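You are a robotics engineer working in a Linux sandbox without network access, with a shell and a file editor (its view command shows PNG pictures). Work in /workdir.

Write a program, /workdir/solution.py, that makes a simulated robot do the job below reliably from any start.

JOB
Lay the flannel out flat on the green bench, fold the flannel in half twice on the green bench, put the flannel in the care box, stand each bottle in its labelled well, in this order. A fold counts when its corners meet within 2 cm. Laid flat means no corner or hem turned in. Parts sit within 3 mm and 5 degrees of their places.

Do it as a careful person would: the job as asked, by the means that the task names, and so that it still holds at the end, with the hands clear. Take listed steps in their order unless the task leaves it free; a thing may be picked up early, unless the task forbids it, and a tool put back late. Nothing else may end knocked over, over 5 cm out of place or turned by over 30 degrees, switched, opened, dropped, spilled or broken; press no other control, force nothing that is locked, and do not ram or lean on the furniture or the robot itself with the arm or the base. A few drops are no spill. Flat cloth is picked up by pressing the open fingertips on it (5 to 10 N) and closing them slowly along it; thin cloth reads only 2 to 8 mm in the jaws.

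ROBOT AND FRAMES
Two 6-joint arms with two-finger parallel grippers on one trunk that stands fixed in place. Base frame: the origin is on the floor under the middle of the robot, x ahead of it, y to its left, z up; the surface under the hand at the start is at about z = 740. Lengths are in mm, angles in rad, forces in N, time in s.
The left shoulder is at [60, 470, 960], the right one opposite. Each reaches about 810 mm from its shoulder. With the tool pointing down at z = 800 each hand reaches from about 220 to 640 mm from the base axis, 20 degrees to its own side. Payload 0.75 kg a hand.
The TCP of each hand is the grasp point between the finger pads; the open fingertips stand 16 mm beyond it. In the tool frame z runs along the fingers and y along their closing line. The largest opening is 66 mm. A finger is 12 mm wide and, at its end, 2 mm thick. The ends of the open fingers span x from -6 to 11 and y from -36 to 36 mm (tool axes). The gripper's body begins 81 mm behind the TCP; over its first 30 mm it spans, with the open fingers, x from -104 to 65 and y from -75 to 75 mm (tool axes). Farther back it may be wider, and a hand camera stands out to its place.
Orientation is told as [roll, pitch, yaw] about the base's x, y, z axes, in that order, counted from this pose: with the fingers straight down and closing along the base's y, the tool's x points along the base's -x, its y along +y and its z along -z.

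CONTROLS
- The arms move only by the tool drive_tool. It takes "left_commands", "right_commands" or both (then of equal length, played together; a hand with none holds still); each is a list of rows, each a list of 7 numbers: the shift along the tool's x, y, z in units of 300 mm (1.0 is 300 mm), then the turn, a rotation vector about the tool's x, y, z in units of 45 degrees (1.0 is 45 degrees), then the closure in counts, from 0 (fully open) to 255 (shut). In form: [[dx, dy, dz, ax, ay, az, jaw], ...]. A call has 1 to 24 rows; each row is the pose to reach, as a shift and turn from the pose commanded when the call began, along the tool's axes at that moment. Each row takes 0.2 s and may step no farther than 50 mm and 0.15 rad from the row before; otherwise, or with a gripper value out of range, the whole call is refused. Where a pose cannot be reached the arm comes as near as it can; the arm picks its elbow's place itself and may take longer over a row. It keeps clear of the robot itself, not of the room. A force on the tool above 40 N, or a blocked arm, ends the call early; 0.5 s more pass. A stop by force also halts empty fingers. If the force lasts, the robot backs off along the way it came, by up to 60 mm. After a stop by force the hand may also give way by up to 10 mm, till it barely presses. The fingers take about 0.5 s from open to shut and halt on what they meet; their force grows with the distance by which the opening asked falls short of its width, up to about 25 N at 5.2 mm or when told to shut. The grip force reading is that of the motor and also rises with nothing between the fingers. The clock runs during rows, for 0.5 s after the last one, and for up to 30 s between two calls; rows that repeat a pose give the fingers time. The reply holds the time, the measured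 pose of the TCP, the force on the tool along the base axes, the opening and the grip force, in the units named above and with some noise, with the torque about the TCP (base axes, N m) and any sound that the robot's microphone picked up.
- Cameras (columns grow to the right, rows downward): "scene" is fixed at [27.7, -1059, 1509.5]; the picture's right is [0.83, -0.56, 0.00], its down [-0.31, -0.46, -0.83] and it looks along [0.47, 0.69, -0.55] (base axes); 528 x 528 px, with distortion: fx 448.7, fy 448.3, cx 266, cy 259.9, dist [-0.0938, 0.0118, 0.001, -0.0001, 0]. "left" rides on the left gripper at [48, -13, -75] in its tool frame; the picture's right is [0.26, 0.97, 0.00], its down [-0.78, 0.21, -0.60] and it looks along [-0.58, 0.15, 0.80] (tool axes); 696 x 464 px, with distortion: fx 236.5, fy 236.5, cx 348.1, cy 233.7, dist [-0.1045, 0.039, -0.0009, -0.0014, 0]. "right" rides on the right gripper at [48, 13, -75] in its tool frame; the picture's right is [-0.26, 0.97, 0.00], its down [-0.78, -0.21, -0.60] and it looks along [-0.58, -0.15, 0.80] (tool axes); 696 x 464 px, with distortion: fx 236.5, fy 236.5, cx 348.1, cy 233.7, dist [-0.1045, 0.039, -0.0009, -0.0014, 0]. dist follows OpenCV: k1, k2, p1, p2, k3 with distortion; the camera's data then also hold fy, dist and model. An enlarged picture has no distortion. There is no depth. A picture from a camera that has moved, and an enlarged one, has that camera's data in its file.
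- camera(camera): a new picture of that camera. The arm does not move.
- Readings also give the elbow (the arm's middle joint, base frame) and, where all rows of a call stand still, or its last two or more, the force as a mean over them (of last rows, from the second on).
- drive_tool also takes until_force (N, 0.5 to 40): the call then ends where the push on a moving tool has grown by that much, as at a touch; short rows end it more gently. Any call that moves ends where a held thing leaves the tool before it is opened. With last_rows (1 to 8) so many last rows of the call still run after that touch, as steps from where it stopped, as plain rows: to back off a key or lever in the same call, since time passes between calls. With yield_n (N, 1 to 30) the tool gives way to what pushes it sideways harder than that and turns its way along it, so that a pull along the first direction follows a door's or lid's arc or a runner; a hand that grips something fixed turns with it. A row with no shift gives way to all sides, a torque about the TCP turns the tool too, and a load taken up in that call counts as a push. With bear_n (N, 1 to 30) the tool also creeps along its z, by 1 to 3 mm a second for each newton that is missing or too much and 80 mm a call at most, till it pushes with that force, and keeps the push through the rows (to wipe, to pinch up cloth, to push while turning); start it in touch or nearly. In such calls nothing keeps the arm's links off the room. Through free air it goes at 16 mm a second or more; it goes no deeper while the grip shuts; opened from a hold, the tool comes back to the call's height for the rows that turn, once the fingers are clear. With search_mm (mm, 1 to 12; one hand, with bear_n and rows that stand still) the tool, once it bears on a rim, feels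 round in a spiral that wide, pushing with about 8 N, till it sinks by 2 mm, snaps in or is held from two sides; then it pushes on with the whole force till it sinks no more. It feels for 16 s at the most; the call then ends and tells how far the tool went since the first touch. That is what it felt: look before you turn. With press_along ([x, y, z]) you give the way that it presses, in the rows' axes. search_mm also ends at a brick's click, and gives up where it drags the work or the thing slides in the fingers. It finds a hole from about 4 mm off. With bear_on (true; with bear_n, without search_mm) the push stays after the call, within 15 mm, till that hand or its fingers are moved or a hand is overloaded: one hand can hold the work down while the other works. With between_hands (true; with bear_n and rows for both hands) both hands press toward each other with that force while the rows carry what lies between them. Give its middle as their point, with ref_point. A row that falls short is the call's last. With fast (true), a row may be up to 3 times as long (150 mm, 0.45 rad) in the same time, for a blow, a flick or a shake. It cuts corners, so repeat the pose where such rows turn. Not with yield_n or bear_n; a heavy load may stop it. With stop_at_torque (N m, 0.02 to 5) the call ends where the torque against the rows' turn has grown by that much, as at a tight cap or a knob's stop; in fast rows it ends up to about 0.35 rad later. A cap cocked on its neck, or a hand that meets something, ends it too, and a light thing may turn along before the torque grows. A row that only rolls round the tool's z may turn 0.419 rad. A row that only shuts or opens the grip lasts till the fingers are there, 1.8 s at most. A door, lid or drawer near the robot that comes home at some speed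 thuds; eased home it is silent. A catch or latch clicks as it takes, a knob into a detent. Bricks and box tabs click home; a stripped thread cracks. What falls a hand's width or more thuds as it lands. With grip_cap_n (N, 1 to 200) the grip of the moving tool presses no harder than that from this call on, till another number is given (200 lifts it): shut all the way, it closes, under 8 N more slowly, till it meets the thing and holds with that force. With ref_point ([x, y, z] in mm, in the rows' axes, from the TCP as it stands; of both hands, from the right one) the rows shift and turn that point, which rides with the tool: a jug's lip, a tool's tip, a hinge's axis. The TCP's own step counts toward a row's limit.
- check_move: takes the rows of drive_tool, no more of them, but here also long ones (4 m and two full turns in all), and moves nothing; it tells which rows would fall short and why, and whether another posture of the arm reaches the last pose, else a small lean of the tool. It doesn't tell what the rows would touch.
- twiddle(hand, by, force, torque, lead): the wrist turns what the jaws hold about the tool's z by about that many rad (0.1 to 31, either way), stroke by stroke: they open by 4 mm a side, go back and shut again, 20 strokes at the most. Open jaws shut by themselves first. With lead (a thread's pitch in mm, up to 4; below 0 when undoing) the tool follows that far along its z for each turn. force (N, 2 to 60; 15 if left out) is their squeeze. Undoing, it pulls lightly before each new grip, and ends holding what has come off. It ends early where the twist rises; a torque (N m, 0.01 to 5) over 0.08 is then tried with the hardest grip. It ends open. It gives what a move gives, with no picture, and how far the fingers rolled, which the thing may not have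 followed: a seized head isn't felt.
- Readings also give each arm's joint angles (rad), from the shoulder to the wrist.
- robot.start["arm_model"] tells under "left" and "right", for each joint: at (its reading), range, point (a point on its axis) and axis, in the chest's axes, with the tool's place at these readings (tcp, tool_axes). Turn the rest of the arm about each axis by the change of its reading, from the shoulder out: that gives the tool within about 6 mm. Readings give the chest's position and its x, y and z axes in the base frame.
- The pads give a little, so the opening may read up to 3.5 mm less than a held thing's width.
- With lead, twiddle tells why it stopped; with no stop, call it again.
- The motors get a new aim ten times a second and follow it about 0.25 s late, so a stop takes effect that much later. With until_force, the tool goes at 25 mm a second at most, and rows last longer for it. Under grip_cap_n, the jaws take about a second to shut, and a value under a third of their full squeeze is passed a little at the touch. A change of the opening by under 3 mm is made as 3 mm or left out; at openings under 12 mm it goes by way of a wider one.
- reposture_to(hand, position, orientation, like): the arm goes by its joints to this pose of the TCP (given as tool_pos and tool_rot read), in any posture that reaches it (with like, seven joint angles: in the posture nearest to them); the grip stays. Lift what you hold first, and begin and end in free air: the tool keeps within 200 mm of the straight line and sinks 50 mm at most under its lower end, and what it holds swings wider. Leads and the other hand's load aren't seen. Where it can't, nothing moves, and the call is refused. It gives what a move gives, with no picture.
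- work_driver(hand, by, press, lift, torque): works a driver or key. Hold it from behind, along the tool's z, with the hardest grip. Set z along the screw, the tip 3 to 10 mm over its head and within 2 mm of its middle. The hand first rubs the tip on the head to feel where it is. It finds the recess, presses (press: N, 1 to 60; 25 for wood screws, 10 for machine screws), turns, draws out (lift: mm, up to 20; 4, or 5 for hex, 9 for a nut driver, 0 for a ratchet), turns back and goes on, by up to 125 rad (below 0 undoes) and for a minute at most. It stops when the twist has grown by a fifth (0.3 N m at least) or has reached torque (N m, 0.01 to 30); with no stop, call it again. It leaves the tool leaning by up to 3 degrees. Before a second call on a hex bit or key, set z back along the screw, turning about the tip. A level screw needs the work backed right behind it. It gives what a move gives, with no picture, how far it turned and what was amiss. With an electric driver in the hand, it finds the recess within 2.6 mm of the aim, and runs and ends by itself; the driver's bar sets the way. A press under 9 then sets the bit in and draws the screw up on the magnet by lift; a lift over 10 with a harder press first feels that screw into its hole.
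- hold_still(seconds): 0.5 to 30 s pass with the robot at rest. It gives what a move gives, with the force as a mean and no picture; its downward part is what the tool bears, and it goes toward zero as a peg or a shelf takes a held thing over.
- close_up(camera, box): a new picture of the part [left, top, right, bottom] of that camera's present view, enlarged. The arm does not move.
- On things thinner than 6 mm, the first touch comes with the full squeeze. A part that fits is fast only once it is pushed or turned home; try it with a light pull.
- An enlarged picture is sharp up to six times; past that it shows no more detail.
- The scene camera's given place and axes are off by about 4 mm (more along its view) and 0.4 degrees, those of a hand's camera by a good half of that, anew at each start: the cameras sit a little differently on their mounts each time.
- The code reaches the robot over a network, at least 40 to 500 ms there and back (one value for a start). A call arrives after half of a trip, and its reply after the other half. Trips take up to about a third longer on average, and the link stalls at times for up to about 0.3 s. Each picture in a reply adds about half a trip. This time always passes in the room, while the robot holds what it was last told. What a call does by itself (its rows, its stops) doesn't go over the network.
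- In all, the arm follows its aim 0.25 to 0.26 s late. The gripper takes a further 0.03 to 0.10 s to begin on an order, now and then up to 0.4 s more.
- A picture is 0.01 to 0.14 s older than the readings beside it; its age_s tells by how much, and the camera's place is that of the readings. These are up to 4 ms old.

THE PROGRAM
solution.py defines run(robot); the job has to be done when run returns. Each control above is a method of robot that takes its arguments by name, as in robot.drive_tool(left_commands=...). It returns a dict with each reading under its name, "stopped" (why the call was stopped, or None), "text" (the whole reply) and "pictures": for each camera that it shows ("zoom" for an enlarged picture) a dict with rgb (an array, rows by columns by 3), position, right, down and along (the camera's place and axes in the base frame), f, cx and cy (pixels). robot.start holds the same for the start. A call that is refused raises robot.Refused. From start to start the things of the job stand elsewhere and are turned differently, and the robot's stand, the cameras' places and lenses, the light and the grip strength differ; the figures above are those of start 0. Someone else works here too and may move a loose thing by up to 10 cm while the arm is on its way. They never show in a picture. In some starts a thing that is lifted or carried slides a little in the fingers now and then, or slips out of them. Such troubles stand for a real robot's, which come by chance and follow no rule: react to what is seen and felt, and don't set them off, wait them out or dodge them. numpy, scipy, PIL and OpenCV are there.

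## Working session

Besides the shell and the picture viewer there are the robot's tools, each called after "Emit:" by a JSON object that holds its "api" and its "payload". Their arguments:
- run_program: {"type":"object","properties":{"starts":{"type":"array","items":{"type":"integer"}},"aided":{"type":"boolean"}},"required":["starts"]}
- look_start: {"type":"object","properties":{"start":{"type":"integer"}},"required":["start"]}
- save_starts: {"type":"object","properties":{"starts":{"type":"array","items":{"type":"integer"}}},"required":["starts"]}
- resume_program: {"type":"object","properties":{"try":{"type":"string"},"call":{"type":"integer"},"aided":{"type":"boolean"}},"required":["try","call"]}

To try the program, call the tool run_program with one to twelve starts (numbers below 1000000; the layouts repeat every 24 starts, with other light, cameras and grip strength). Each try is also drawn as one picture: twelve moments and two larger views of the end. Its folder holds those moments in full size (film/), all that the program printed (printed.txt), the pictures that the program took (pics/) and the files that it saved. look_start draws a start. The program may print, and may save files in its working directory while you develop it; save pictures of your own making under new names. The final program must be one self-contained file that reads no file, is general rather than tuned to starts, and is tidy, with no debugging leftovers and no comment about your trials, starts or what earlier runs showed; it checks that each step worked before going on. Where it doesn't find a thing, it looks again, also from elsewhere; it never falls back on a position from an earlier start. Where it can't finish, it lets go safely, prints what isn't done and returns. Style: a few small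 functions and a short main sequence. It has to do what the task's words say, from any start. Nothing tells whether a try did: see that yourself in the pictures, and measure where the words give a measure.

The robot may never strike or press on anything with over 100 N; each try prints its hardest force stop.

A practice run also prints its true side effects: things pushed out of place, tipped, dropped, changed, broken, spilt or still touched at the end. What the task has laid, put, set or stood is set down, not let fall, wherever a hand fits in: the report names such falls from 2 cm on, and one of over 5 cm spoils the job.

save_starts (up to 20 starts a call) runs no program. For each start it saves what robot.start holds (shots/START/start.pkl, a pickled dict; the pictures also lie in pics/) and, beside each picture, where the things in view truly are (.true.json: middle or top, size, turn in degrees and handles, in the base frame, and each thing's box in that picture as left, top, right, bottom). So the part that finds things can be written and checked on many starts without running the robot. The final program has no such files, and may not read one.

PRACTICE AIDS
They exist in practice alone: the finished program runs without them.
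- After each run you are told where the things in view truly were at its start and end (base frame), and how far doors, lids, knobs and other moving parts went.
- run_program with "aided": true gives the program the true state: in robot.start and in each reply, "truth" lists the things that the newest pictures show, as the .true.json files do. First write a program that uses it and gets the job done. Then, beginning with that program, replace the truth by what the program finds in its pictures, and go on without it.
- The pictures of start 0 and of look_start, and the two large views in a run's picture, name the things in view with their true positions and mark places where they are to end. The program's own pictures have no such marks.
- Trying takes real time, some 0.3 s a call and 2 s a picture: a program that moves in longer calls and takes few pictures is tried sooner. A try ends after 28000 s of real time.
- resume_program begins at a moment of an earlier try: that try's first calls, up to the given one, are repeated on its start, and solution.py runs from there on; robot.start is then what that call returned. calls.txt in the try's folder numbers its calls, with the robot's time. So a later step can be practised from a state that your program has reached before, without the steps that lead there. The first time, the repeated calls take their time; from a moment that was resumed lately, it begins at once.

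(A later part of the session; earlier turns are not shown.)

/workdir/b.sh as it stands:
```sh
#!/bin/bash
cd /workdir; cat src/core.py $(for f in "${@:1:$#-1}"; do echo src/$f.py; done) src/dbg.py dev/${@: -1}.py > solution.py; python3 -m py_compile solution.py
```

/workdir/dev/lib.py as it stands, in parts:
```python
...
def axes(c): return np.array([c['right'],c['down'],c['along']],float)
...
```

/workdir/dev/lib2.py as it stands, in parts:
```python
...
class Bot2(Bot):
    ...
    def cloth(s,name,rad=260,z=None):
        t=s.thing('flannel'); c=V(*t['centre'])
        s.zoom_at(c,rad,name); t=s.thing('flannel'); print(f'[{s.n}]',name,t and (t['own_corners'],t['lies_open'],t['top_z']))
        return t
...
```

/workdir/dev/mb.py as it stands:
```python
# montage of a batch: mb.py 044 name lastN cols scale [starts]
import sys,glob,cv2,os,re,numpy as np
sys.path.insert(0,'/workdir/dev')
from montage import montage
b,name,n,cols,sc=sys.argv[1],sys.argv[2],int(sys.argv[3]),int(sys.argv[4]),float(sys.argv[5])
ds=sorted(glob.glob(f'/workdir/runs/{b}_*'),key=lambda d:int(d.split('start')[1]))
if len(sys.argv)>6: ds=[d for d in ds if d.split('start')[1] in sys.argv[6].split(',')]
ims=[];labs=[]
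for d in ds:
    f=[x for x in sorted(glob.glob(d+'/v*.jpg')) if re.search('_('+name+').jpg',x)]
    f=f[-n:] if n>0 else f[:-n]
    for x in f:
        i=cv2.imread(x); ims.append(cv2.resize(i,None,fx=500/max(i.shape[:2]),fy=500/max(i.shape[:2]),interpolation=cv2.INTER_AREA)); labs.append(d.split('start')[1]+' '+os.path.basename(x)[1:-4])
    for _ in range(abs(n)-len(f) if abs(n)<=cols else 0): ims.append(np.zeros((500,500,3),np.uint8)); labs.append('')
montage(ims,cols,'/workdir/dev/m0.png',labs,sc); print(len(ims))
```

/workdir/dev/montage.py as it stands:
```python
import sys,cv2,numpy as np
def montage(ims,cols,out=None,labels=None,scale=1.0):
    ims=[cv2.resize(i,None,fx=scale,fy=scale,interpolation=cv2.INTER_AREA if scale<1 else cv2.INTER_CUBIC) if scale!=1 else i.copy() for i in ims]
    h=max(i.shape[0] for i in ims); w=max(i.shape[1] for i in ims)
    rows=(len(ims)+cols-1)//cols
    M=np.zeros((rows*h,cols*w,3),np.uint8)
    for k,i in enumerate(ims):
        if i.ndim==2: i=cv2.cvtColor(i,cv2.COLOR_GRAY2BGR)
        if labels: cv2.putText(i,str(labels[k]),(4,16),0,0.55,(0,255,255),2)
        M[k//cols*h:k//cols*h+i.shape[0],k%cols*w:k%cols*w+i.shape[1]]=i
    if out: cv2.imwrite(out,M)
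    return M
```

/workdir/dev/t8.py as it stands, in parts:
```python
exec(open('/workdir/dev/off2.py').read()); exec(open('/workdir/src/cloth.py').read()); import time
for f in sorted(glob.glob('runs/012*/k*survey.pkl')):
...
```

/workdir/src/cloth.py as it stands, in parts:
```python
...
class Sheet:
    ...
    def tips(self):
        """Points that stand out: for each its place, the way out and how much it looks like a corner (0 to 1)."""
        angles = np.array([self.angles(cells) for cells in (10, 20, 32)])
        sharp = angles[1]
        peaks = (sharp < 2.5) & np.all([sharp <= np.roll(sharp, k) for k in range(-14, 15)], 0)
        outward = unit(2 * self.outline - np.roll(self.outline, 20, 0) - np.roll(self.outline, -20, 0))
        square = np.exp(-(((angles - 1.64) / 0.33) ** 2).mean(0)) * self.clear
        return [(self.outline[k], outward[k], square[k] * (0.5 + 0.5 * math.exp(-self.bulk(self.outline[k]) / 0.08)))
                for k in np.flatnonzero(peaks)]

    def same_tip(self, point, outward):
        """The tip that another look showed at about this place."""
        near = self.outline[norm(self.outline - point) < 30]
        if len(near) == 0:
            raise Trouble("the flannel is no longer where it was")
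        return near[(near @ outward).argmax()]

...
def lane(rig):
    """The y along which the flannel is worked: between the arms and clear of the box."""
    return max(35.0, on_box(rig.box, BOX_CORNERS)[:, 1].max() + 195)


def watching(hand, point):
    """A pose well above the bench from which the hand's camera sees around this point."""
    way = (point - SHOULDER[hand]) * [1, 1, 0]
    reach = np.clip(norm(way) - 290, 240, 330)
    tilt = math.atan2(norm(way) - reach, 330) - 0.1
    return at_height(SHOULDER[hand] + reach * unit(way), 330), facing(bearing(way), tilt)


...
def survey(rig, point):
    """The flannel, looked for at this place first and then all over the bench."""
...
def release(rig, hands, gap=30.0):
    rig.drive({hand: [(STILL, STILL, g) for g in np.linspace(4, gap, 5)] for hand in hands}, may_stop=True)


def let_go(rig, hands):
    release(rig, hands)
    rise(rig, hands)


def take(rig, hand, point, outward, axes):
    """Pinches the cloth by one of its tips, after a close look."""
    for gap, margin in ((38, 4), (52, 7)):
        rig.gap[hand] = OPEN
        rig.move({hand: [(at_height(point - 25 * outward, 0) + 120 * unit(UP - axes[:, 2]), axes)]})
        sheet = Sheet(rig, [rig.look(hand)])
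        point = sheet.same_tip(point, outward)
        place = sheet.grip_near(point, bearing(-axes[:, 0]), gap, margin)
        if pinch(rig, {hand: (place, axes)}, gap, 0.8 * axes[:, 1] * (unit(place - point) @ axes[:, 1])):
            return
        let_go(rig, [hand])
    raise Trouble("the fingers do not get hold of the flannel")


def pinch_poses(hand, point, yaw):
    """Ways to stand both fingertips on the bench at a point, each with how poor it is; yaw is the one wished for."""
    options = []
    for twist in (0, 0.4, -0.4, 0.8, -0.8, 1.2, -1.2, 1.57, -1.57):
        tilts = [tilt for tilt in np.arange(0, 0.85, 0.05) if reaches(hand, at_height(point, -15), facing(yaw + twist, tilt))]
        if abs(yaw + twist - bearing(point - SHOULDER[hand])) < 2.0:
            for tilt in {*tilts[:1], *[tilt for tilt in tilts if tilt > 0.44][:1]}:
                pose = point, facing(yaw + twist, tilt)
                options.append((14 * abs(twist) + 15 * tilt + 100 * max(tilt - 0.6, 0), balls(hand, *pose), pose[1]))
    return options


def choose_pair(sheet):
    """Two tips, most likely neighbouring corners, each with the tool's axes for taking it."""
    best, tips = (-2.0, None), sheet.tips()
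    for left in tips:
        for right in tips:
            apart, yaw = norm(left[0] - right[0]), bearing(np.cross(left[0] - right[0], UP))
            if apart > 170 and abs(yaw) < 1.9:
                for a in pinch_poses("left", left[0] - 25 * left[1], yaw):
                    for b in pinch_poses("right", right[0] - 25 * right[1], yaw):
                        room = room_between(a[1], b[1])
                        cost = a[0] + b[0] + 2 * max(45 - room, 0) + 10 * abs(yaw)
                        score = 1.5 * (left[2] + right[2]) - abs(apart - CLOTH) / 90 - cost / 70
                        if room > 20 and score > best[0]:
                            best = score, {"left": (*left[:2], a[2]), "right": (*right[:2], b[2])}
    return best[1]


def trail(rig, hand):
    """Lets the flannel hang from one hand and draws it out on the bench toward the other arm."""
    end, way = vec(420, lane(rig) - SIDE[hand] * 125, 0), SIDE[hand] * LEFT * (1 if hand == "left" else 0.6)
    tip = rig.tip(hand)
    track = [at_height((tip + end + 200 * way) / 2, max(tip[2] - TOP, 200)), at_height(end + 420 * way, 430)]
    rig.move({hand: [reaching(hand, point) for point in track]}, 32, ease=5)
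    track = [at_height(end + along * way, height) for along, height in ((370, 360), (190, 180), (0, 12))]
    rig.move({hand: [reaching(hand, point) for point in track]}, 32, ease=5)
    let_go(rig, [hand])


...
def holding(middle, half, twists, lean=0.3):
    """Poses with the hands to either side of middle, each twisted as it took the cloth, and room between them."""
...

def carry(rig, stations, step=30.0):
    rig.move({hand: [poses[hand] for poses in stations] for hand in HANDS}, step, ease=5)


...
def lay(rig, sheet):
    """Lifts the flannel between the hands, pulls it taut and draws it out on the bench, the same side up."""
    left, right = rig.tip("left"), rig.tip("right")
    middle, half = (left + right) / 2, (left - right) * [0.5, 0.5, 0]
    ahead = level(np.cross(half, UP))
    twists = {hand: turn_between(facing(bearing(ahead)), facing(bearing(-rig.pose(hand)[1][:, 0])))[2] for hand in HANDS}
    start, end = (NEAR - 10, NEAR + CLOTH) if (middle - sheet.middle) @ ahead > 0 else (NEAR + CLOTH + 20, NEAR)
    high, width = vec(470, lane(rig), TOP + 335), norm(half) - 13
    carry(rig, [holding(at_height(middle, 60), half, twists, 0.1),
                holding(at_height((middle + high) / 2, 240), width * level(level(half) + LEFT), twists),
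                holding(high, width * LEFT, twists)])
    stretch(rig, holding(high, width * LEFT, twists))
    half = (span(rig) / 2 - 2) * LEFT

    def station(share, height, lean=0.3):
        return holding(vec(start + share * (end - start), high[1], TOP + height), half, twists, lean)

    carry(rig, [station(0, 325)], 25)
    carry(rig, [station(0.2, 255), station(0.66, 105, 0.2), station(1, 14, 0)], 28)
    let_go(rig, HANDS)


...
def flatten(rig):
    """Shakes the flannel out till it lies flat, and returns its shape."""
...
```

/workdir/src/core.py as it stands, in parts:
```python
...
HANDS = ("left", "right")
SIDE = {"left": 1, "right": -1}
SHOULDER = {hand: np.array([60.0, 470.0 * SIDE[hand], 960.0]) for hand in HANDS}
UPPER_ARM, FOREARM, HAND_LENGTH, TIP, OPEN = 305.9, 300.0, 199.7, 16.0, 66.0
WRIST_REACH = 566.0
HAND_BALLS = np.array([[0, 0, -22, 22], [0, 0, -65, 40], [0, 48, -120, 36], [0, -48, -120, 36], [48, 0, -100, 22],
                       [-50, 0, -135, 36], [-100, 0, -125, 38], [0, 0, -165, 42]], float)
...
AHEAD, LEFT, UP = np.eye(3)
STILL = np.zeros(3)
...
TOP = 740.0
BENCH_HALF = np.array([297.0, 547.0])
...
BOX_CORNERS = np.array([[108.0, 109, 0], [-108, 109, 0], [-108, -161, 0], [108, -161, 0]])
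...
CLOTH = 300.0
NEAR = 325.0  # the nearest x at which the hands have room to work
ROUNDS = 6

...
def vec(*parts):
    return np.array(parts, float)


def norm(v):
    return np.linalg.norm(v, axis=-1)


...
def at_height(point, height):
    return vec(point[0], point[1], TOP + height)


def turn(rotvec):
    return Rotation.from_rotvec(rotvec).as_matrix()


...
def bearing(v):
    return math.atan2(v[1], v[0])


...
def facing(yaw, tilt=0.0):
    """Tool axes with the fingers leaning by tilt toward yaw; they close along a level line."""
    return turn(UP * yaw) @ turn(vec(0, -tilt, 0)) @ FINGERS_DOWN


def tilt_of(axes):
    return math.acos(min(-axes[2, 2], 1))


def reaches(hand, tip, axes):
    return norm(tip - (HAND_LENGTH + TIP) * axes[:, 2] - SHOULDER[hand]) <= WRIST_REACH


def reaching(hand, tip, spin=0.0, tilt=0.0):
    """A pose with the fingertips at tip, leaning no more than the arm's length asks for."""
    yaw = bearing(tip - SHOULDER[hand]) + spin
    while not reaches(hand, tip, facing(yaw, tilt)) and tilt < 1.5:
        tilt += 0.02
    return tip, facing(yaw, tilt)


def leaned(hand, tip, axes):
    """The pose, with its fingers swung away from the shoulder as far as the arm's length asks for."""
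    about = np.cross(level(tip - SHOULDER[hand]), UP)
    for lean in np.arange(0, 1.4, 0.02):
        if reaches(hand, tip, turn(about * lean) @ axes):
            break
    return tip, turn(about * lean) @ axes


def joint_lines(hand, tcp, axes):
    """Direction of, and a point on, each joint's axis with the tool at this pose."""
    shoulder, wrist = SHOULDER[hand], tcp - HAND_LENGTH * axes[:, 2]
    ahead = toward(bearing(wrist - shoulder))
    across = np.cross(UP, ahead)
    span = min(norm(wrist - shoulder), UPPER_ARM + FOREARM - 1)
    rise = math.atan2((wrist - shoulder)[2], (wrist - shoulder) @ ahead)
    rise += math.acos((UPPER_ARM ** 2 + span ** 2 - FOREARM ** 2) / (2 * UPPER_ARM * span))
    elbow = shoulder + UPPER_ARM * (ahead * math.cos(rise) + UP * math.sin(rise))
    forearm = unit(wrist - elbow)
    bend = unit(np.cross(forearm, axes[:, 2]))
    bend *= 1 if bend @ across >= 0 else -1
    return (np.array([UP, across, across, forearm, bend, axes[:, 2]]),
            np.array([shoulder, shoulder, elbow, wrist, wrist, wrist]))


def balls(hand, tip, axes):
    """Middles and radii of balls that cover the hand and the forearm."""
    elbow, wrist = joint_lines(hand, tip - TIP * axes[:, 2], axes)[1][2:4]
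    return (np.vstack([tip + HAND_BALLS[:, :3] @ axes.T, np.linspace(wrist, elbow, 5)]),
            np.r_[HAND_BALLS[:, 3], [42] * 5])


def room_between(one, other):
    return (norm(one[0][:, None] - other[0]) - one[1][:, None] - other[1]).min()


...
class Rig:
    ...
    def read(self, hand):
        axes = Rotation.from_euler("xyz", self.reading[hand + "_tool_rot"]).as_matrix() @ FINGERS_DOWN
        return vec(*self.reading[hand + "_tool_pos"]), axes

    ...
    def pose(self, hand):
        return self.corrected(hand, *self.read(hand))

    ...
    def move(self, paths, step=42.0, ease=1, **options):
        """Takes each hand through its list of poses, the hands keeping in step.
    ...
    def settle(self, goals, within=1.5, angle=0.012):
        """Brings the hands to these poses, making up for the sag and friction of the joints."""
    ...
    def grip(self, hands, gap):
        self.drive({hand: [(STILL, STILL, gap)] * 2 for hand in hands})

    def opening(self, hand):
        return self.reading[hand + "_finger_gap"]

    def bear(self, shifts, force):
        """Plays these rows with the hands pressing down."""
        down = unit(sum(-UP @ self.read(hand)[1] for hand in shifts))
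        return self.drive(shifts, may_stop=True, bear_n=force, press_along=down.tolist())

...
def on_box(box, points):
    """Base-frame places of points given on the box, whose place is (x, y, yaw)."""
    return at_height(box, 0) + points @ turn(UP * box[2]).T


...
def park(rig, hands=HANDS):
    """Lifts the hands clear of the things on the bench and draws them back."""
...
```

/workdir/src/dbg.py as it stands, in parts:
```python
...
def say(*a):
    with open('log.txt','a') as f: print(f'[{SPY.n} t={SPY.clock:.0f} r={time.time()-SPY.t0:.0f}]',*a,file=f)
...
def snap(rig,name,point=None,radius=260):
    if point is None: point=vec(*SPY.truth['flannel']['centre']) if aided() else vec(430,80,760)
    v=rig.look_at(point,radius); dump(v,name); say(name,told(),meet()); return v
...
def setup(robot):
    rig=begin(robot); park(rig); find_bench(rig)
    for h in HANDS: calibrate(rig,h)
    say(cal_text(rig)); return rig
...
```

View /workdir/dev/m0.png

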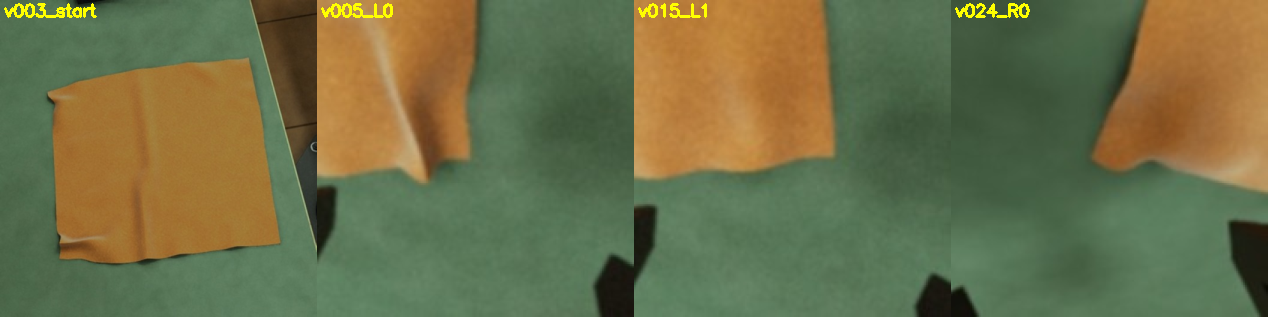

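```bash
cd /workdir && python3 - <<'E'
import re
p='src/core.py'; s=open(p).read()
s=s.replace('''WRIST_REACH = 566.0
''','''WRIST_REACH, LOWEST_RISE = 566.0, 0.39  # the upper arm always slopes upward
''')
s=s.replace('''def reaches(hand, tip, axes):
    return norm(tip - (HAND_LENGTH + TIP) * axes[:, 2] - SHOULDER[hand]) <= WRIST_REACH
''','''def upper_arm_rise(to_wrist):
    span = min(norm(to_wrist), UPPER_ARM + FOREARM - 1)
    return (math.atan2(to_wrist[2], norm(to_wrist[:2]))
            + math.acos((UPPER_ARM ** 2 + span ** 2 - FOREARM ** 2) / (2 * UPPER_ARM * span)))


def overreach(hand, tip, axes):
    """By about how many mm the arm is too short for this pose."""
    to_wrist = tip - (HAND_LENGTH + TIP) * axes[:, 2] - SHOULDER[hand]
    return max(norm(to_wrist) - WRIST_REACH, 250 * (LOWEST_RISE - upper_arm_rise(to_wrist)), 0)


def reaches(hand, tip, axes):
    return overreach(hand, tip, axes) == 0
''')
s=s.replace('''    yaw = bearing(tip - SHOULDER[hand]) + spin
    while not reaches(hand, tip, facing(yaw, tilt)) and tilt < 1.5:
        tilt += 0.02
    return tip, facing(yaw, tilt)
''','''    yaw = bearing(tip - SHOULDER[hand]) + spin
    return tip, min((facing(yaw, t) for t in np.arange(tilt, 1.5, 0.02)), key=lambda axes: overreach(hand, tip, axes))
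''')
s=s.replace('''    for lean in np.arange(0, 1.4, 0.02):
        if reaches(hand, tip, turn(about * lean) @ axes):
            break
    return tip, turn(about * lean) @ axes
''','''    options = turn(np.outer(np.arange(0, 1.4, 0.02), about)) @ axes
    return tip, min(options, key=lambda option: overreach(hand, tip, option))
''')
s=s.replace('''    span = min(norm(wrist - shoulder), UPPER_ARM + FOREARM - 1)
    rise = math.atan2((wrist - shoulder)[2], (wrist - shoulder) @ ahead)
    rise += math.acos((UPPER_ARM ** 2 + span ** 2 - FOREARM ** 2) / (2 * UPPER_ARM * span))
    elbow = shoulder + UPPER_ARM * (ahead * math.cos(rise) + UP * math.sin(rise))
''','''    slope = upper_arm_rise(wrist - shoulder)
    elbow = shoulder + UPPER_ARM * (ahead * math.cos(slope) + UP * math.sin(slope))
''')
s=s.replace('''NEAR = 325.0  # the nearest x at which the hands have room to work
ROUNDS = 6''','''NEAR = 290.0  # the nearest x at which the hands have room to work
ROUNDS = 7''')
open(p,'w').write(s)

p='src/cloth.py'; s=open(p).read()
s=s.replace("near = self.outline[norm(self.outline - point) < 30]","near = self.outline[norm(self.outline - point) < 45]")
s=s.replace("return max(35.0, on_box(rig.box, BOX_CORNERS)[:, 1].max() + 195)","return max(0.0, on_box(rig.box, BOX_CORNERS)[:, 1].max() + 185)")
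s=s.replace("tilt = math.atan2(norm(way) - reach, 330) - 0.1","tilt = min(math.atan2(norm(way) - reach, 330) - 0.1, 0.75)")
s=s.replace("for k in np.flatnonzero(peaks)]","for k in np.flatnonzero(peaks & self.clear)]")
s=s.replace("if reaches(hand, at_height(point, -15), facing(yaw + twist, tilt))]","if reaches(hand, at_height(point, -5), facing(yaw + twist, tilt))]")
s=s.replace("if apart > 170 and abs(yaw) < 1.9:","if 170 < apart < (350 if sheet.area > 55000 else 450) and abs(yaw) < 1.9:")
s=s.replace('''def take(rig, hand, point''','''def iron(rig, hands, outward=0.0):
    """Presses the shut fingertips on the bench and opens them, which pulls the pleat between them flat."""
    gaps = [0.0] * 10 + [*np.linspace(4, 60, 14)]
    follow = {hand: outward * rig.pose(hand)[1][:, 1] * np.sign(rig.pose(hand)[1][1, 1]) * SIDE[hand] for hand in hands}
    rig.bear({hand: [(follow[hand] * [1, 1, 0] * gap / 2, STILL, gap) for gap in gaps] for hand in hands}, 4)
    if min(rig.opening(hand) for hand in hands) < 25:
        release(rig, hands)
    rise(rig, hands)


def set_free(rig, hands, outward):
    if VARIANT:
        poses = {hand: rig.pose(hand) for hand in hands}
        release(rig, hands)
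        rig.move({hand: [(at_height(tip, 48), axes)] for hand, (tip, axes) in poses.items()})
        rig.grip(hands, 0.0)
        rig.settle({hand: (at_height(tip, 24), axes) for hand, (tip, axes) in poses.items()}, 2.5, 0.05)
    iron(rig, hands, outward)


def take(rig, hand, point''')
s=s.replace('''    rig.move({hand: [reaching(hand, point) for point in track]}, 32, ease=5)
    let_go(rig, [hand])
''','''    rig.move({hand: [reaching(hand, point) for point in track]}, 32, ease=5)
    set_free(rig, [hand], 0.0)
''')
s=s.replace('''    start, end = (NEAR - 10, NEAR + CLOTH) if (middle - sheet.middle) @ ahead > 0 else (NEAR + CLOTH + 20, NEAR)
''','''    near = max(NEAR, rig.bench[0] - BENCH_HALF[0] + 20)
    start, end = (235, near + CLOTH - 15) if (middle - sheet.middle) @ ahead > 0 else (655, near)
''')
s=s.replace('''    def station(share, height, lean=0.3):
        return holding(vec(start + share * (end - start), high[1], TOP + height), half, twists, lean)

    carry(rig, [station(0, 325)], 25)
    carry(rig, [station(0.2, 255), station(0.66, 105, 0.2), station(1, 14, 0)], 28)
    let_go(rig, HANDS)
''','''    def station(share, height, lean=0.3):
        return holding(vec(start + share * (end - start), high[1], TOP + height), half, twists, lean)

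    carry(rig, [station(0, 320)], 25)
    carry(rig, [station(0.2, 275), station(0.62, 125, 0.2), station(0.88, 45, 0.1), station(1, 18, 0)], 28)
    set_free(rig, HANDS, 0.6)
''')
open(p,'w').write(s)
E
cat > dev/f1.py <<'E'
def run(robot):
    global VARIANT
    rig=setup(robot); VARIANT=int(abs(robot.start['left_tool_pos'][0]*10))%2; say('VARIANT',VARIANT)
    try: flatten(rig); say('FLAT')
    except Trouble: survey(rig,vec(460,lane(rig),TOP))
    park(rig); snap(rig,'end')
E
./b.sh cloth f1 && python3 - <<'E'
exec(open('/workdir/src/core.py').read())
import time
t=time.time()
for x,y in ((575,-115),(575,-65),(606,-65),(606,-115),(655,-65)):
    for z in (-5,18,320):
        p=vec(x,y,TOP+z); tip,a=leaned('right',p,facing(0)); print(x,y,z,round(tilt_of(a),2),round(overreach('right',tip,a),1))
print(time.time()-t)
E
```

```text
575 -115 -5 0.38 0
575 -115 18 0.32 0
575 -115 320 0.66 0
575 -65 -5 0.6 0
575 -65 18 0.5 0
575 -65 320 0.78 0
606 -65 -5 0.86 7.2
606 -65 18 0.72 0
606 -65 320 0.88 0
606 -115 -5 0.56 0
606 -115 18 0.46 0
606 -115 320 0.76 0
655 -65 -5 0.96 38.9
655 -65 18 0.98 24.9
655 -65 320 1.1 0
0.029253244400024414
```

```bash
cd /workdir && python3 - <<'E'
p='src/cloth.py'; s=open(p).read()
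s=s.replace('''    carry(rig, [station(0.2, 275), station(0.62, 125, 0.2), station(0.88, 45, 0.1), station(1, 18, 0)], 28)
''','''    carry(rig, [station(0.2, 275), station(0.62, 125, 0.2), station(0.88, 50, 0.1), squared(station(1, 20, 0))], 28)
''')
s=s.replace('''def carry(rig, stations''','''def squared(poses):
    """The like poses in which each hand's two fingertips are level, if the arms have room for them."""
    level_poses = {}
    for hand, (tip, axes) in poses.items():
        options = pinch_poses(hand, tip, bearing(np.cross(axes[:, 1], UP)))
        level_poses[hand] = tip, min(options, key=lambda option: option[0])[2] if options else axes
    return level_poses if room_between(*(balls(hand, *level_poses[hand]) for hand in HANDS)) > 15 else poses


def carry(rig, stations''')
s=s.replace('''    rig.move({hand: [reaching(hand, point) for point in track]}, 32, ease=5)
    set_free''','''    rig.move({hand: [reaching(hand, point) for point in track]}, 32, ease=5)
    set_free''')
s=s.replace("((370, 360), (190, 180), (0, 12))","((370, 360), (190, 180), (0, 18))")
open(p,'w').write(s)
E
./b.sh cloth f1; python3 -c "
exec(open('/workdir/src/core.py').read())
a=facing(.5,.3); print(bearing(np.cross(a[:,1],UP)))"
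```

```text
0.5
```

Emit:
{"api": "run_program", "payload": {"starts": [0,1,2,3,4,5,6,8,9,10,11,13], "aided": true}}

```text
start 0: the program ran to its end; ended at 477 s after 291 calls; force stops 0; side effects: none; picture: runs/046_start0/film.png
truly, at the start (base frame, mm): flannel middle [448.0, 121.0, 763.0], its own corners [[504.0, 111.0, 741.0], [465.0, 24.0, 741.0], [409.0, 71.0, 741.0], [458.0, 191.0, 766.0]], 17% lying open; green bench top [498.0, -180.0, 740.0], turned -90.0 degrees; care box top [368.0, -444.0, 744.0], turned -90.0 degrees; polish bottle middle [713.0, -410.0, 791.0], turned 87.0 degrees; oil bottle middle [665.0, -357.0, 785.0], turned 58.0 degrees; care box middle [368.0, -470.0, 756.0], turned -90.0 degrees
truly, at the end (base frame, mm): flannel middle [460.0, -4.0, 744.0], its own corners [[375.0, 138.0, 741.0], [562.0, 125.0, 741.0], [596.0, -119.0, 741.0], [333.0, -137.0, 741.0]], 89% lying open; green bench top [498.0, -180.0, 740.0], turned -90.0 degrees; care box top [368.0, -444.0, 744.0], turned -90.0 degrees; polish bottle middle [713.0, -410.0, 791.0], turned 87.0 degrees; oil bottle middle [665.0, -357.0, 785.0], turned 58.0 degrees; blue plug middle [416.0, 490.0, 747.0], turned -90.0 degrees; blue plug middle [416.0, 610.0, 747.0], turned -90.0 degrees; white plug middle [410.0, 659.0, 746.0], turned -90.0 degrees; care box middle [368.0, -470.0, 756.0], turned -90.0 degrees

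start 1: the program ran to its end; ended at 419 s after 251 calls; force stops 0; side effects: none; picture: runs/046_start1/film.png
truly, at the start (base frame, mm): flannel middle [422.0, 139.0, 761.0], its own corners [[462.0, 102.0, 741.0], [398.0, 39.0, 748.0], [372.0, 92.0, 751.0], [473.0, 277.0, 744.0]], 28% lying open; green bench top [498.0, -80.0, 740.0], turned -90.0 degrees; care box top [368.0, -344.0, 744.0], turned -90.0 degrees; polish bottle middle [543.0, -327.0, 791.0], turned -174.0 degrees; oil bottle middle [656.0, -238.0, 785.0], turned -60.0 degrees; care box middle [368.0, -370.0, 756.0], turned -90.0 degrees
truly, at the end (base frame, mm): flannel middle [445.0, -2.0, 742.0], its own corners [[577.0, 136.0, 741.0], [531.0, -145.0, 741.0], [281.0, -135.0, 741.0], [296.0, 154.0, 743.0]], 92% lying open; green bench top [498.0, -80.0, 740.0], turned -90.0 degrees; care box top [368.0, -344.0, 744.0], turned -90.0 degrees; polish bottle middle [543.0, -327.0, 791.0], turned -174.0 degrees; oil bottle middle [656.0, -238.0, 785.0], turned -60.0 degrees; blue lead middle [299.0, 650.0, 743.0]; care box middle [368.0, -370.0, 756.0], turned -90.0 degrees; blue plug middle [416.0, 590.0, 747.0], turned -90.0 degrees

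start 2: the program ran to its end; ended at 329 s after 184 calls; force stops 0; side effects: none; picture: runs/046_start2/film.png
truly, at the start (base frame, mm): flannel middle [394.0, 102.0, 763.0], its own corners [[455.0, 103.0, 741.0], [478.0, 40.0, 763.0], [357.0, 38.0, 741.0], [364.0, 232.0, 741.0]], 24% lying open; green bench top [498.0, -130.0, 740.0], turned -90.0 degrees; care box top [368.0, -394.0, 744.0], turned -90.0 degrees; polish bottle middle [616.0, -368.0, 791.0], turned 53.0 degrees; oil bottle middle [696.0, -484.0, 785.0], turned -8.0 degrees; care box middle [368.0, -420.0, 756.0], turned -90.0 degrees
truly, at the end (base frame, mm): flannel middle [441.0, -9.0, 741.0], its own corners [[294.0, -168.0, 741.0], [583.0, -165.0, 741.0], [589.0, 150.0, 742.0], [295.0, 146.0, 741.0]], 98% lying open; green bench top [498.0, -130.0, 740.0], turned -90.0 degrees; care box top [368.0, -394.0, 744.0], turned -90.0 degrees; polish bottle middle [616.0, -368.0, 791.0], turned 53.0 degrees; oil bottle middle [696.0, -484.0, 785.0], turned -8.0 degrees; blue plug middle [416.0, 540.0, 747.0], turned -90.0 degrees; care box middle [368.0, -420.0, 756.0], turned -90.0 degrees; blue lead middle [299.0, 600.0, 743.0]; blue plug middle [416.0, 660.0, 747.0], turned -90.0 degrees; white plug middle [410.0, 709.0, 746.0], turned -90.0 degrees

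start 3: the program ran to its end; ended at 452 s after 266 calls; force stops 0; side effects: none; picture: runs/046_start3/film.png
truly, at the start (base frame, mm): flannel middle [356.0, 153.0, 766.0], its own corners [[402.0, 135.0, 741.0], [339.0, 62.0, 741.0], [317.0, 112.0, 747.0], [369.0, 300.0, 752.0]], 24% lying open; green bench top [498.0, -180.0, 740.0], turned -90.0 degrees; care box top [368.0, -444.0, 744.0], turned -90.0 degrees; polish bottle middle [718.0, -466.0, 791.0], turned -119.0 degrees; oil bottle middle [625.0, -499.0, 785.0], turned -33.0 degrees; care box middle [368.0, -470.0, 756.0], turned -90.0 degrees
truly, at the end (base frame, mm): flannel middle [441.0, -18.0, 742.0], its own corners [[604.0, 120.0, 741.0], [586.0, -170.0, 743.0], [298.0, -159.0, 746.0], [293.0, 124.0, 741.0]], 97% lying open; green bench top [498.0, -180.0, 740.0], turned -90.0 degrees; care box top [368.0, -444.0, 744.0], turned -90.0 degrees; polish bottle middle [718.0, -466.0, 791.0], turned -119.0 degrees; oil bottle middle [625.0, -499.0, 785.0], turned -33.0 degrees; blue lead middle [299.0, 550.0, 743.0]; blue plug middle [416.0, 490.0, 747.0], turned -90.0 degrees; blue plug middle [416.0, 610.0, 747.0], turned -90.0 degrees; care box middle [368.0, -470.0, 756.0], turned -90.0 degrees; white plug middle [410.0, 659.0, 746.0], turned -90.0 degrees

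start 4: the program ran to its end; ended at 200 s after 145 calls; force stops 0; side effects: none; picture: runs/046_start4/film.png
truly, at the start (base frame, mm): flannel middle [460.0, 199.0, 765.0], its own corners [[501.0, 184.0, 741.0], [438.0, 103.0, 741.0], [414.0, 166.0, 742.0], [473.0, 348.0, 742.0]], 24% lying open; green bench top [498.0, -80.0, 740.0], turned -90.0 degrees; care box top [368.0, -344.0, 744.0], turned -90.0 degrees; polish bottle middle [630.0, -526.0, 791.0], turned 46.0 degrees; oil bottle middle [573.0, -292.0, 785.0], turned -140.0 degrees; care box middle [368.0, -370.0, 756.0], turned -90.0 degrees
truly, at the end (base frame, mm): flannel middle [421.0, 8.0, 750.0], its own corners [[440.0, 25.0, 741.0], [331.0, 160.0, 748.0], [401.0, 105.0, 748.0], [405.0, -145.0, 778.0]], 38% lying open; green bench top [498.0, -80.0, 740.0], turned -90.0 degrees; care box top [368.0, -344.0, 744.0], turned -90.0 degrees; polish bottle middle [630.0, -526.0, 791.0], turned 46.0 degrees; oil bottle middle [573.0, -292.0, 785.0], turned -140.0 degrees; care box middle [368.0, -370.0, 756.0], turned -90.0 degrees

start 5: the program ran to its end; ended at 436 s after 253 calls; force stops 0; side effects: none; picture: runs/046_start5/film.png
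truly, at the start (base frame, mm): flannel middle [389.0, 224.0, 762.0], its own corners [[458.0, 216.0, 741.0], [446.0, 133.0, 750.0], [367.0, 173.0, 741.0], [372.0, 380.0, 750.0]], 28% lying open; green bench top [548.0, -30.0, 740.0], turned -90.0 degrees; care box top [418.0, -294.0, 744.0], turned -90.0 degrees; polish bottle middle [599.0, -290.0, 791.0], turned -104.0 degrees; oil bottle middle [685.0, -476.0, 785.0], turned -107.0 degrees; saddle middle [458.0, -830.0, 747.0], turned -95.0 degrees; saddle middle [508.0, -830.0, 747.0], turned -91.0 degrees; tailpiece middle [523.0, -885.0, 747.0], turned -92.0 degrees; saddle middle [558.0, -830.0, 747.0], turned -87.0 degrees; bridge bar middle [523.0, -945.0, 745.0], turned -88.0 degrees; saddle middle [608.0, -830.0, 747.0], turned -83.0 degrees; wooden thumb rest middle [628.0, -915.0, 748.0], turned -90.0 degrees
truly, at the end (base frame, mm): flannel middle [407.0, -19.0, 745.0], its own corners [[468.0, -158.0, 753.0], [583.0, 71.0, 759.0], [284.0, 158.0, 743.0], [266.0, -105.0, 743.0]], 82% lying open; green bench top [548.0, -30.0, 740.0], turned -90.0 degrees; care box top [418.0, -299.0, 744.0], turned -89.0 degrees; polish bottle middle [599.0, -290.0, 791.0], turned -104.0 degrees; oil bottle middle [685.0, -476.0, 785.0], turned -107.0 degrees; blue plug middle [466.0, 640.0, 747.0], turned -90.0 degrees; blue lead middle [349.0, 700.0, 743.0]; blue plug middle [466.0, 760.0, 747.0], turned -90.0 degrees

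start 6: the program ran to its end; ended at 472 s after 259 calls; force stops 0; side effects: none; picture: runs/046_start6/film.png
truly, at the start (base frame, mm): flannel middle [501.0, 163.0, 764.0], its own corners [[552.0, 144.0, 741.0], [515.0, 48.0, 748.0], [477.0, 132.0, 750.0], [505.0, 312.0, 742.0]], 23% lying open; green bench top [548.0, -130.0, 740.0], turned -90.0 degrees; care box top [418.0, -394.0, 744.0], turned -90.0 degrees; polish bottle middle [671.0, -431.0, 791.0], turned -66.0 degrees; oil bottle middle [664.0, -347.0, 785.0], turned 124.0 degrees; saddle middle [458.0, -930.0, 747.0], turned -95.0 degrees; saddle middle [508.0, -930.0, 747.0], turned -91.0 degrees; saddle middle [558.0, -930.0, 747.0], turned -87.0 degrees; tailpiece middle [523.0, -985.0, 747.0], turned -92.0 degrees; care box middle [418.0, -420.0, 756.0], turned -90.0 degrees
truly, at the end (base frame, mm): flannel middle [427.0, 9.0, 742.0], its own corners [[563.0, -157.0, 741.0], [288.0, -125.0, 741.0], [286.0, 175.0, 744.0], [580.0, 149.0, 741.0]], 98% lying open; green bench top [548.0, -130.0, 740.0], turned -90.0 degrees; care box top [418.0, -394.0, 744.0], turned -90.0 degrees; polish bottle middle [671.0, -431.0, 791.0], turned -66.0 degrees; oil bottle middle [664.0, -347.0, 785.0], turned 124.0 degrees; blue lead middle [349.0, 600.0, 743.0]; blue plug middle [466.0, 540.0, 747.0], turned -90.0 degrees; blue plug middle [466.0, 660.0, 747.0], turned -90.0 degrees

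start 8: the program ran to its end; ended at 334 s after 183 calls; force stops 0; side effects: none; picture: runs/046_start8/film.png
truly, at the start (base frame, mm): flannel middle [387.0, 231.0, 759.0], its own corners [[428.0, 244.0, 741.0], [416.0, 144.0, 756.0], [347.0, 180.0, 741.0], [316.0, 356.0, 741.0]], 24% lying open; green bench top [498.0, -80.0, 740.0], turned -90.0 degrees; care box top [368.0, -344.0, 744.0], turned -90.0 degrees; polish bottle middle [633.0, -211.0, 791.0], turned -65.0 degrees; oil bottle middle [541.0, -353.0, 785.0], turned -165.0 degrees; care box middle [368.0, -370.0, 756.0], turned -90.0 degrees
truly, at the end (base frame, mm): flannel middle [431.0, 13.0, 741.0], its own corners [[579.0, 169.0, 745.0], [297.0, 171.0, 744.0], [283.0, -145.0, 744.0], [576.0, -143.0, 741.0]], 100% lying open; green bench top [498.0, -80.0, 740.0], turned -90.0 degrees; care box top [368.0, -344.0, 744.0], turned -90.0 degrees; polish bottle middle [633.0, -211.0, 791.0], turned -65.0 degrees; oil bottle middle [541.0, -353.0, 785.0], turned -165.0 degrees; care box middle [368.0, -370.0, 756.0], turned -90.0 degrees; blue plug middle [416.0, 590.0, 747.0], turned -90.0 degrees; blue lead middle [299.0, 650.0, 743.0]; blue plug middle [416.0, 710.0, 747.0], turned -90.0 degrees

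start 9: the program ran to its end; ended at 244 s after 159 calls; force stops 0; side effects: none; picture: runs/046_start9/film.png
truly, at the start (base frame, mm): flannel middle [495.0, 362.0, 763.0], its own corners [[532.0, 371.0, 741.0], [522.0, 273.0, 741.0], [460.0, 315.0, 741.0], [452.0, 494.0, 742.0]], 25% lying open; green bench top [598.0, 20.0, 740.0], turned -90.0 degrees; care box top [468.0, -244.0, 744.0], turned -90.0 degrees; polish bottle middle [709.0, -231.0, 791.0], turned 159.0 degrees; oil bottle middle [734.0, -336.0, 785.0], turned 10.0 degrees; saddle middle [508.0, -780.0, 747.0], turned -95.0 degrees; height wheel middle [463.0, -845.0, 744.0], turned -90.0 degrees; saddle middle [558.0, -780.0, 747.0], turned -91.0 degrees; tailpiece middle [573.0, -835.0, 747.0], turned -92.0 degrees; saddle middle [608.0, -780.0, 747.0], turned -87.0 degrees; bridge bar middle [573.0, -895.0, 745.0], turned -88.0 degrees; saddle middle [658.0, -780.0, 747.0], turned -83.0 degrees
truly, at the end (base frame, mm): flannel middle [485.0, 35.0, 742.0], its own corners [[644.0, -102.0, 747.0], [636.0, 183.0, 742.0], [326.0, 178.0, 741.0], [335.0, -114.0, 741.0]], 98% lying open; green bench top [598.0, 20.0, 740.0], turned -90.0 degrees; care box top [468.0, -244.0, 744.0], turned -90.0 degrees; polish bottle middle [709.0, -231.0, 791.0], turned 159.0 degrees; oil bottle middle [734.0, -336.0, 785.0], turned 10.0 degrees; care box middle [468.0, -270.0, 756.0], turned -90.0 degrees; blue lead middle [399.0, 750.0, 743.0]; blue plug middle [516.0, 690.0, 747.0], turned -90.0 degrees

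start 10: the program crashed; ended at 311 s after 226 calls; force stops 3, the hardest at 62 N; side effects: ck flannel on the floor; picture: runs/046_start10/film.png
truly, at the start (base frame, mm): flannel middle [456.0, 218.0, 766.0], its own corners [[498.0, 197.0, 741.0], [421.0, 123.0, 741.0], [430.0, 179.0, 741.0], [494.0, 366.0, 756.0]], 24% lying open; green bench top [598.0, -80.0, 740.0], turned -90.0 degrees; care box top [468.0, -344.0, 744.0], turned -90.0 degrees; polish bottle middle [757.0, -342.0, 791.0], turned -23.0 degrees; oil bottle middle [651.0, -315.0, 785.0], turned 169.0 degrees; saddle middle [508.0, -880.0, 747.0], turned -95.0 degrees; height wheel middle [463.0, -945.0, 744.0], turned -90.0 degrees; saddle middle [558.0, -880.0, 747.0], turned -91.0 degrees
truly, at the end (base frame, mm): flannel middle [323.0, -59.0, 14.0], its own corners [[451.0, 29.0, 1.0], [231.0, 17.0, 1.0], [315.0, -5.0, 2.0], [337.0, -181.0, 28.0]], 40% lying open; green bench top [598.0, -80.0, 740.0], turned -90.0 degrees; care box top [468.0, -344.0, 744.0], turned -90.0 degrees; polish bottle middle [757.0, -342.0, 791.0], turned -23.0 degrees; oil bottle middle [651.0, -315.0, 785.0], turned 169.0 degrees; care box middle [468.0, -370.0, 756.0], turned -90.0 degrees
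Traceback (most recent call last):
  File "solution.py", line 930, in run
    try: flatten(rig); say('FLAT')
         ~~~~~~~^^^^^
  File "solution.py", line 817, in flatten
    sheet = survey(rig, place)
  File "solution.py", line 896, in g
    r=f(*a,**k)
  File "solution.py", line 608, in survey
    raise Trouble("the flannel is not to be seen")
<run_path>.Trouble: the flannel is not to be seen

During handling of the above exception, another exception occurred:

Traceback (most recent call last):
  File "solution.py", line 931, in run
    except Trouble: survey(rig,vec(460,lane(rig),TOP))
                    ~~~~~~^^^^^^^^^^^^^^^^^^^^^^^^^^^^
  File "solution.py", line 896, in g
    r=f(*a,**k)
  File "solution.py", line 608, in survey
    raise Trouble("the flannel is not to be seen")
<run_path>.Trouble: the flannel is not to be seen

start 11: the program ran to its end; ended at 525 s after 319 calls; force stops 0; side effects: none; picture: runs/046_start11/film.png
truly, at the start (base frame, mm): flannel middle [526.0, 308.0, 762.0], its own corners [[567.0, 295.0, 741.0], [504.0, 212.0, 741.0], [444.0, 307.0, 745.0], [533.0, 444.0, 741.0]], 22% lying open; green bench top [548.0, -30.0, 740.0], turned -90.0 degrees; care box top [418.0, -294.0, 744.0], turned -90.0 degrees; polish bottle middle [657.0, -338.0, 791.0], turned 15.0 degrees; oil bottle middle [662.0, -428.0, 785.0], turned 119.0 degrees; saddle middle [458.0, -830.0, 747.0], turned -95.0 degrees; height wheel middle [413.0, -895.0, 744.0], turned -90.0 degrees; saddle middle [508.0, -830.0, 747.0], turned -91.0 degrees; tailpiece middle [523.0, -885.0, 747.0], turned -92.0 degrees; saddle middle [558.0, -830.0, 747.0], turned -87.0 degrees; bridge bar middle [523.0, -945.0, 745.0], turned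 -88.0 degrees
truly, at the end (base frame, mm): flannel middle [448.0, 29.0, 742.0], its own corners [[307.0, 191.0, 748.0], [601.0, 173.0, 741.0], [585.0, -133.0, 741.0], [325.0, -102.0, 753.0]], 96% lying open; green bench top [548.0, -30.0, 740.0], turned -90.0 degrees; care box top [425.0, -324.0, 744.0], turned -85.0 degrees; polish bottle middle [657.0, -338.0, 791.0], turned 15.0 degrees; oil bottle middle [662.0, -428.0, 785.0], turned 119.0 degrees; blue lead middle [349.0, 700.0, 743.0]; care box middle [427.0, -350.0, 756.0], turned -85.0 degrees; blue plug middle [466.0, 640.0, 747.0], turned -90.0 degrees

start 13: the program ran to its end; ended at 345 s after 195 calls; force stops 0; side effects: none; picture: runs/046_start13/film.png
truly, at the start (base frame, mm): flannel middle [464.0, 234.0, 765.0], its own corners [[506.0, 218.0, 741.0], [471.0, 122.0, 749.0], [418.0, 205.0, 741.0], [458.0, 384.0, 756.0]], 23% lying open; green bench top [498.0, -80.0, 740.0], turned -90.0 degrees; care box top [368.0, -344.0, 744.0], turned -90.0 degrees; polish bottle middle [613.0, -206.0, 791.0], turned -37.0 degrees; oil bottle middle [668.0, -443.0, 785.0], turned -127.0 degrees; saddle middle [408.0, -880.0, 747.0], turned -95.0 degrees; height wheel middle [363.0, -945.0, 744.0], turned -90.0 degrees; saddle middle [458.0, -880.0, 747.0], turned -91.0 degrees; saddle middle [508.0, -880.0, 747.0], turned -87.0 degrees; tailpiece middle [473.0, -935.0, 747.0], turned -92.0 degrees; saddle middle [558.0, -880.0, 747.0], turned -83.0 degrees; care box middle [368.0, -370.0, 756.0], turned -90.0 degrees; wooden thumb rest middle [578.0, -965.0, 748.0], turned -90.0 degrees
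truly, at the end (base frame, mm): flannel middle [445.0, -1.0, 742.0], its own corners [[301.0, -160.0, 747.0], [584.0, -152.0, 758.0], [592.0, 158.0, 741.0], [295.0, 155.0, 741.0]], 98% lying open; green bench top [498.0, -80.0, 740.0], turned -90.0 degrees; care box top [368.0, -344.0, 744.0], turned -90.0 degrees; polish bottle middle [613.0, -206.0, 791.0], turned -37.0 degrees; oil bottle middle [668.0, -443.0, 785.0], turned -127.0 degrees; blue plug middle [416.0, 590.0, 747.0], turned -90.0 degrees; blue lead middle [299.0, 650.0, 743.0]; care box middle [368.0, -370.0, 756.0], turned -90.0 degrees; blue plug middle [416.0, 710.0, 747.0], turned -90.0 degrees; white plug middle [410.0, 759.0, 746.0], turned -90.0 degrees
```

```bash
cd /workdir; for d in $(ls -dv runs/046_*); do echo "== $d $(grep VARIANT $d/log.txt | cut -d' ' -f4-) $(grep -c FLAT $d/log.txt) $(grep survey $d/log.txt | sed -E 's/.*open ([0-9.]+) .*/\1/' | tr '\n' ' ')"; grep -E 'TROUBLE|STOP|TEXT' $d/log.txt | grep -v 'left the tool' | cut -c1-170 | head -6; done; python3 dev/mb.py 046 survey 7 7 0.5 0,1,2,3,5,6 | tail -1; cp dev/m0.png dev/m1.png; python3 dev/mb.py 046 survey 7 7 0.5 4,8,9,10,11,13
```

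```text
== runs/046_start0 VARIANT 1 0 0.17 0.37 0.51 0.89 0.98 0.74 0.74 0.89 
[74 t=105 r=192] TEXT left hand out of reach, approached as far as the arm can: row 1 (row 1: the arm can't take that pose from this posture; short by 41.0 mm and 0.0 rad
[246 t=396 r=740] TROUBLE the flannel is no longer where it was
[285 t=470 r=844] TROUBLE the flannel does not lie flat
== runs/046_start1 VARIANT 0 0 0.28 0.52 0.92 0.92 0.93 0.92 0.92 0.92 
[245 t=412 r=795] TROUBLE the flannel does not lie flat
== runs/046_start2 VARIANT 1 1 0.24 0.42 0.46 0.98 
== runs/046_start3 VARIANT 0 0 0.24 0.52 0.93 0.97 0.99 0.98 0.94 0.97 
[260 t=445 r=837] TROUBLE the flannel does not lie flat
== runs/046_start4 VARIANT 1 0 0.24 0.38 0.38 0.38 0.38 0.38 0.38 0.38 
[70 t=102 r=145] TEXT left hand out of reach, approached as far as the arm can: row 22 (row 22: the arm can't take that pose from this posture; short by 6.0 mm and 0.017 
[80 t=134 r=224] TEXT left hand out of reach, approached as far as the arm can: row 2 (row 2: joint 4, 6 at its end (1 is at the shoulder); short by 10.0 mm and 0.035 rad
[84 t=136 r=229] TEXT left hand out of reach, approached as far as the arm can: row 1 (row 1: joint 4, 6 at its end (1 is at the shoulder); short by 13.0 mm and 0.105 rad
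[85 t=136 r=229] TROUBLE the flannel is no longer where it was
[87 t=140 r=232] TEXT left hand out of reach, approached as far as the arm can: row 3 (row 3: joint 4, 6 at its end (1 is at the shoulder); short by 30.0 mm and 0.035 rad
[91 t=142 r=236] TEXT left hand out of reach, approached as far as the arm can: row 1 (row 1: joint 4, 6 at its end (1 is at the shoulder); short by 8.0 mm and 0.105 rad)
== runs/046_start5 VARIANT 0 0 0.28 0.37 0.54 0.75 0.77 0.78 0.83 0.82 
[247 t=427 r=809] TROUBLE the flannel does not lie flat
== runs/046_start6 VARIANT 0 0 0.23 0.41 0.63 0.99 0.99 1.0 1.0 0.98 
[253 t=463 r=766] TROUBLE the flannel does not lie flat
== runs/046_start8 VARIANT 0 1 0.24 0.64 0.98 0.96 1.0 
== runs/046_start9 VARIANT 1 1 0.25 0.58 0.63 0.98 
== runs/046_start10 VARIANT 1 0 0.24 0.51 0.52 0.54 
[78 t=116 r=186] TEXT left hand out of reach, approached as far as the arm can: row 7 (row 7: joint 6 at its end (1 is at the shoulder); short by 10.0 mm and 0.017 rad) |
[84 t=122 r=194] TEXT left hand out of reach, approached as far as the arm can: row 2 (row 2: joint 4 at its end (1 is at the shoulder); short by 21.0 mm and 0.052 rad) |
[86 t=124 r=195] TEXT left hand out of reach, approached as far as the arm can: row 1 (row 1: joint 4 at its end (1 is at the shoulder); short by 3.0 mm and 0.07 rad) | l
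[88 t=126 r=196] TEXT left hand out of reach, approached as far as the arm can: row 1 (row 1: joint 4 at its end (1 is at the shoulder); short by 3.0 mm and 0.07 rad) | l
[90 t=128 r=197] TEXT left hand out of reach, approached as far as the arm can: row 1 (row 1: joint 4 at its end (1 is at the shoulder); short by 0.0 mm and 0.0 rad) | le
[93 t=132 r=201] TEXT left hand out of reach, approached as far as the arm can: row 1 (row 1: joint 4 at its end (1 is at the shoulder); short by 11.0 mm and 0.07 rad) | 
== runs/046_start11 VARIANT 1 0 0.22 0.37 0.51 0.81 0.91 0.95 0.94 0.96 
[74 t=98 r=120] TEXT left hand out of reach, approached as far as the arm can: row 23 (row 23: the arm can't take that pose from this posture; short by 5.0 mm and 0.017 r
[312 t=517 r=898] TROUBLE the flannel does not lie flat
== runs/046_start13 VARIANT 0 1 0.23 0.41 0.51 0.98 1.0 0.98 
42
42
```

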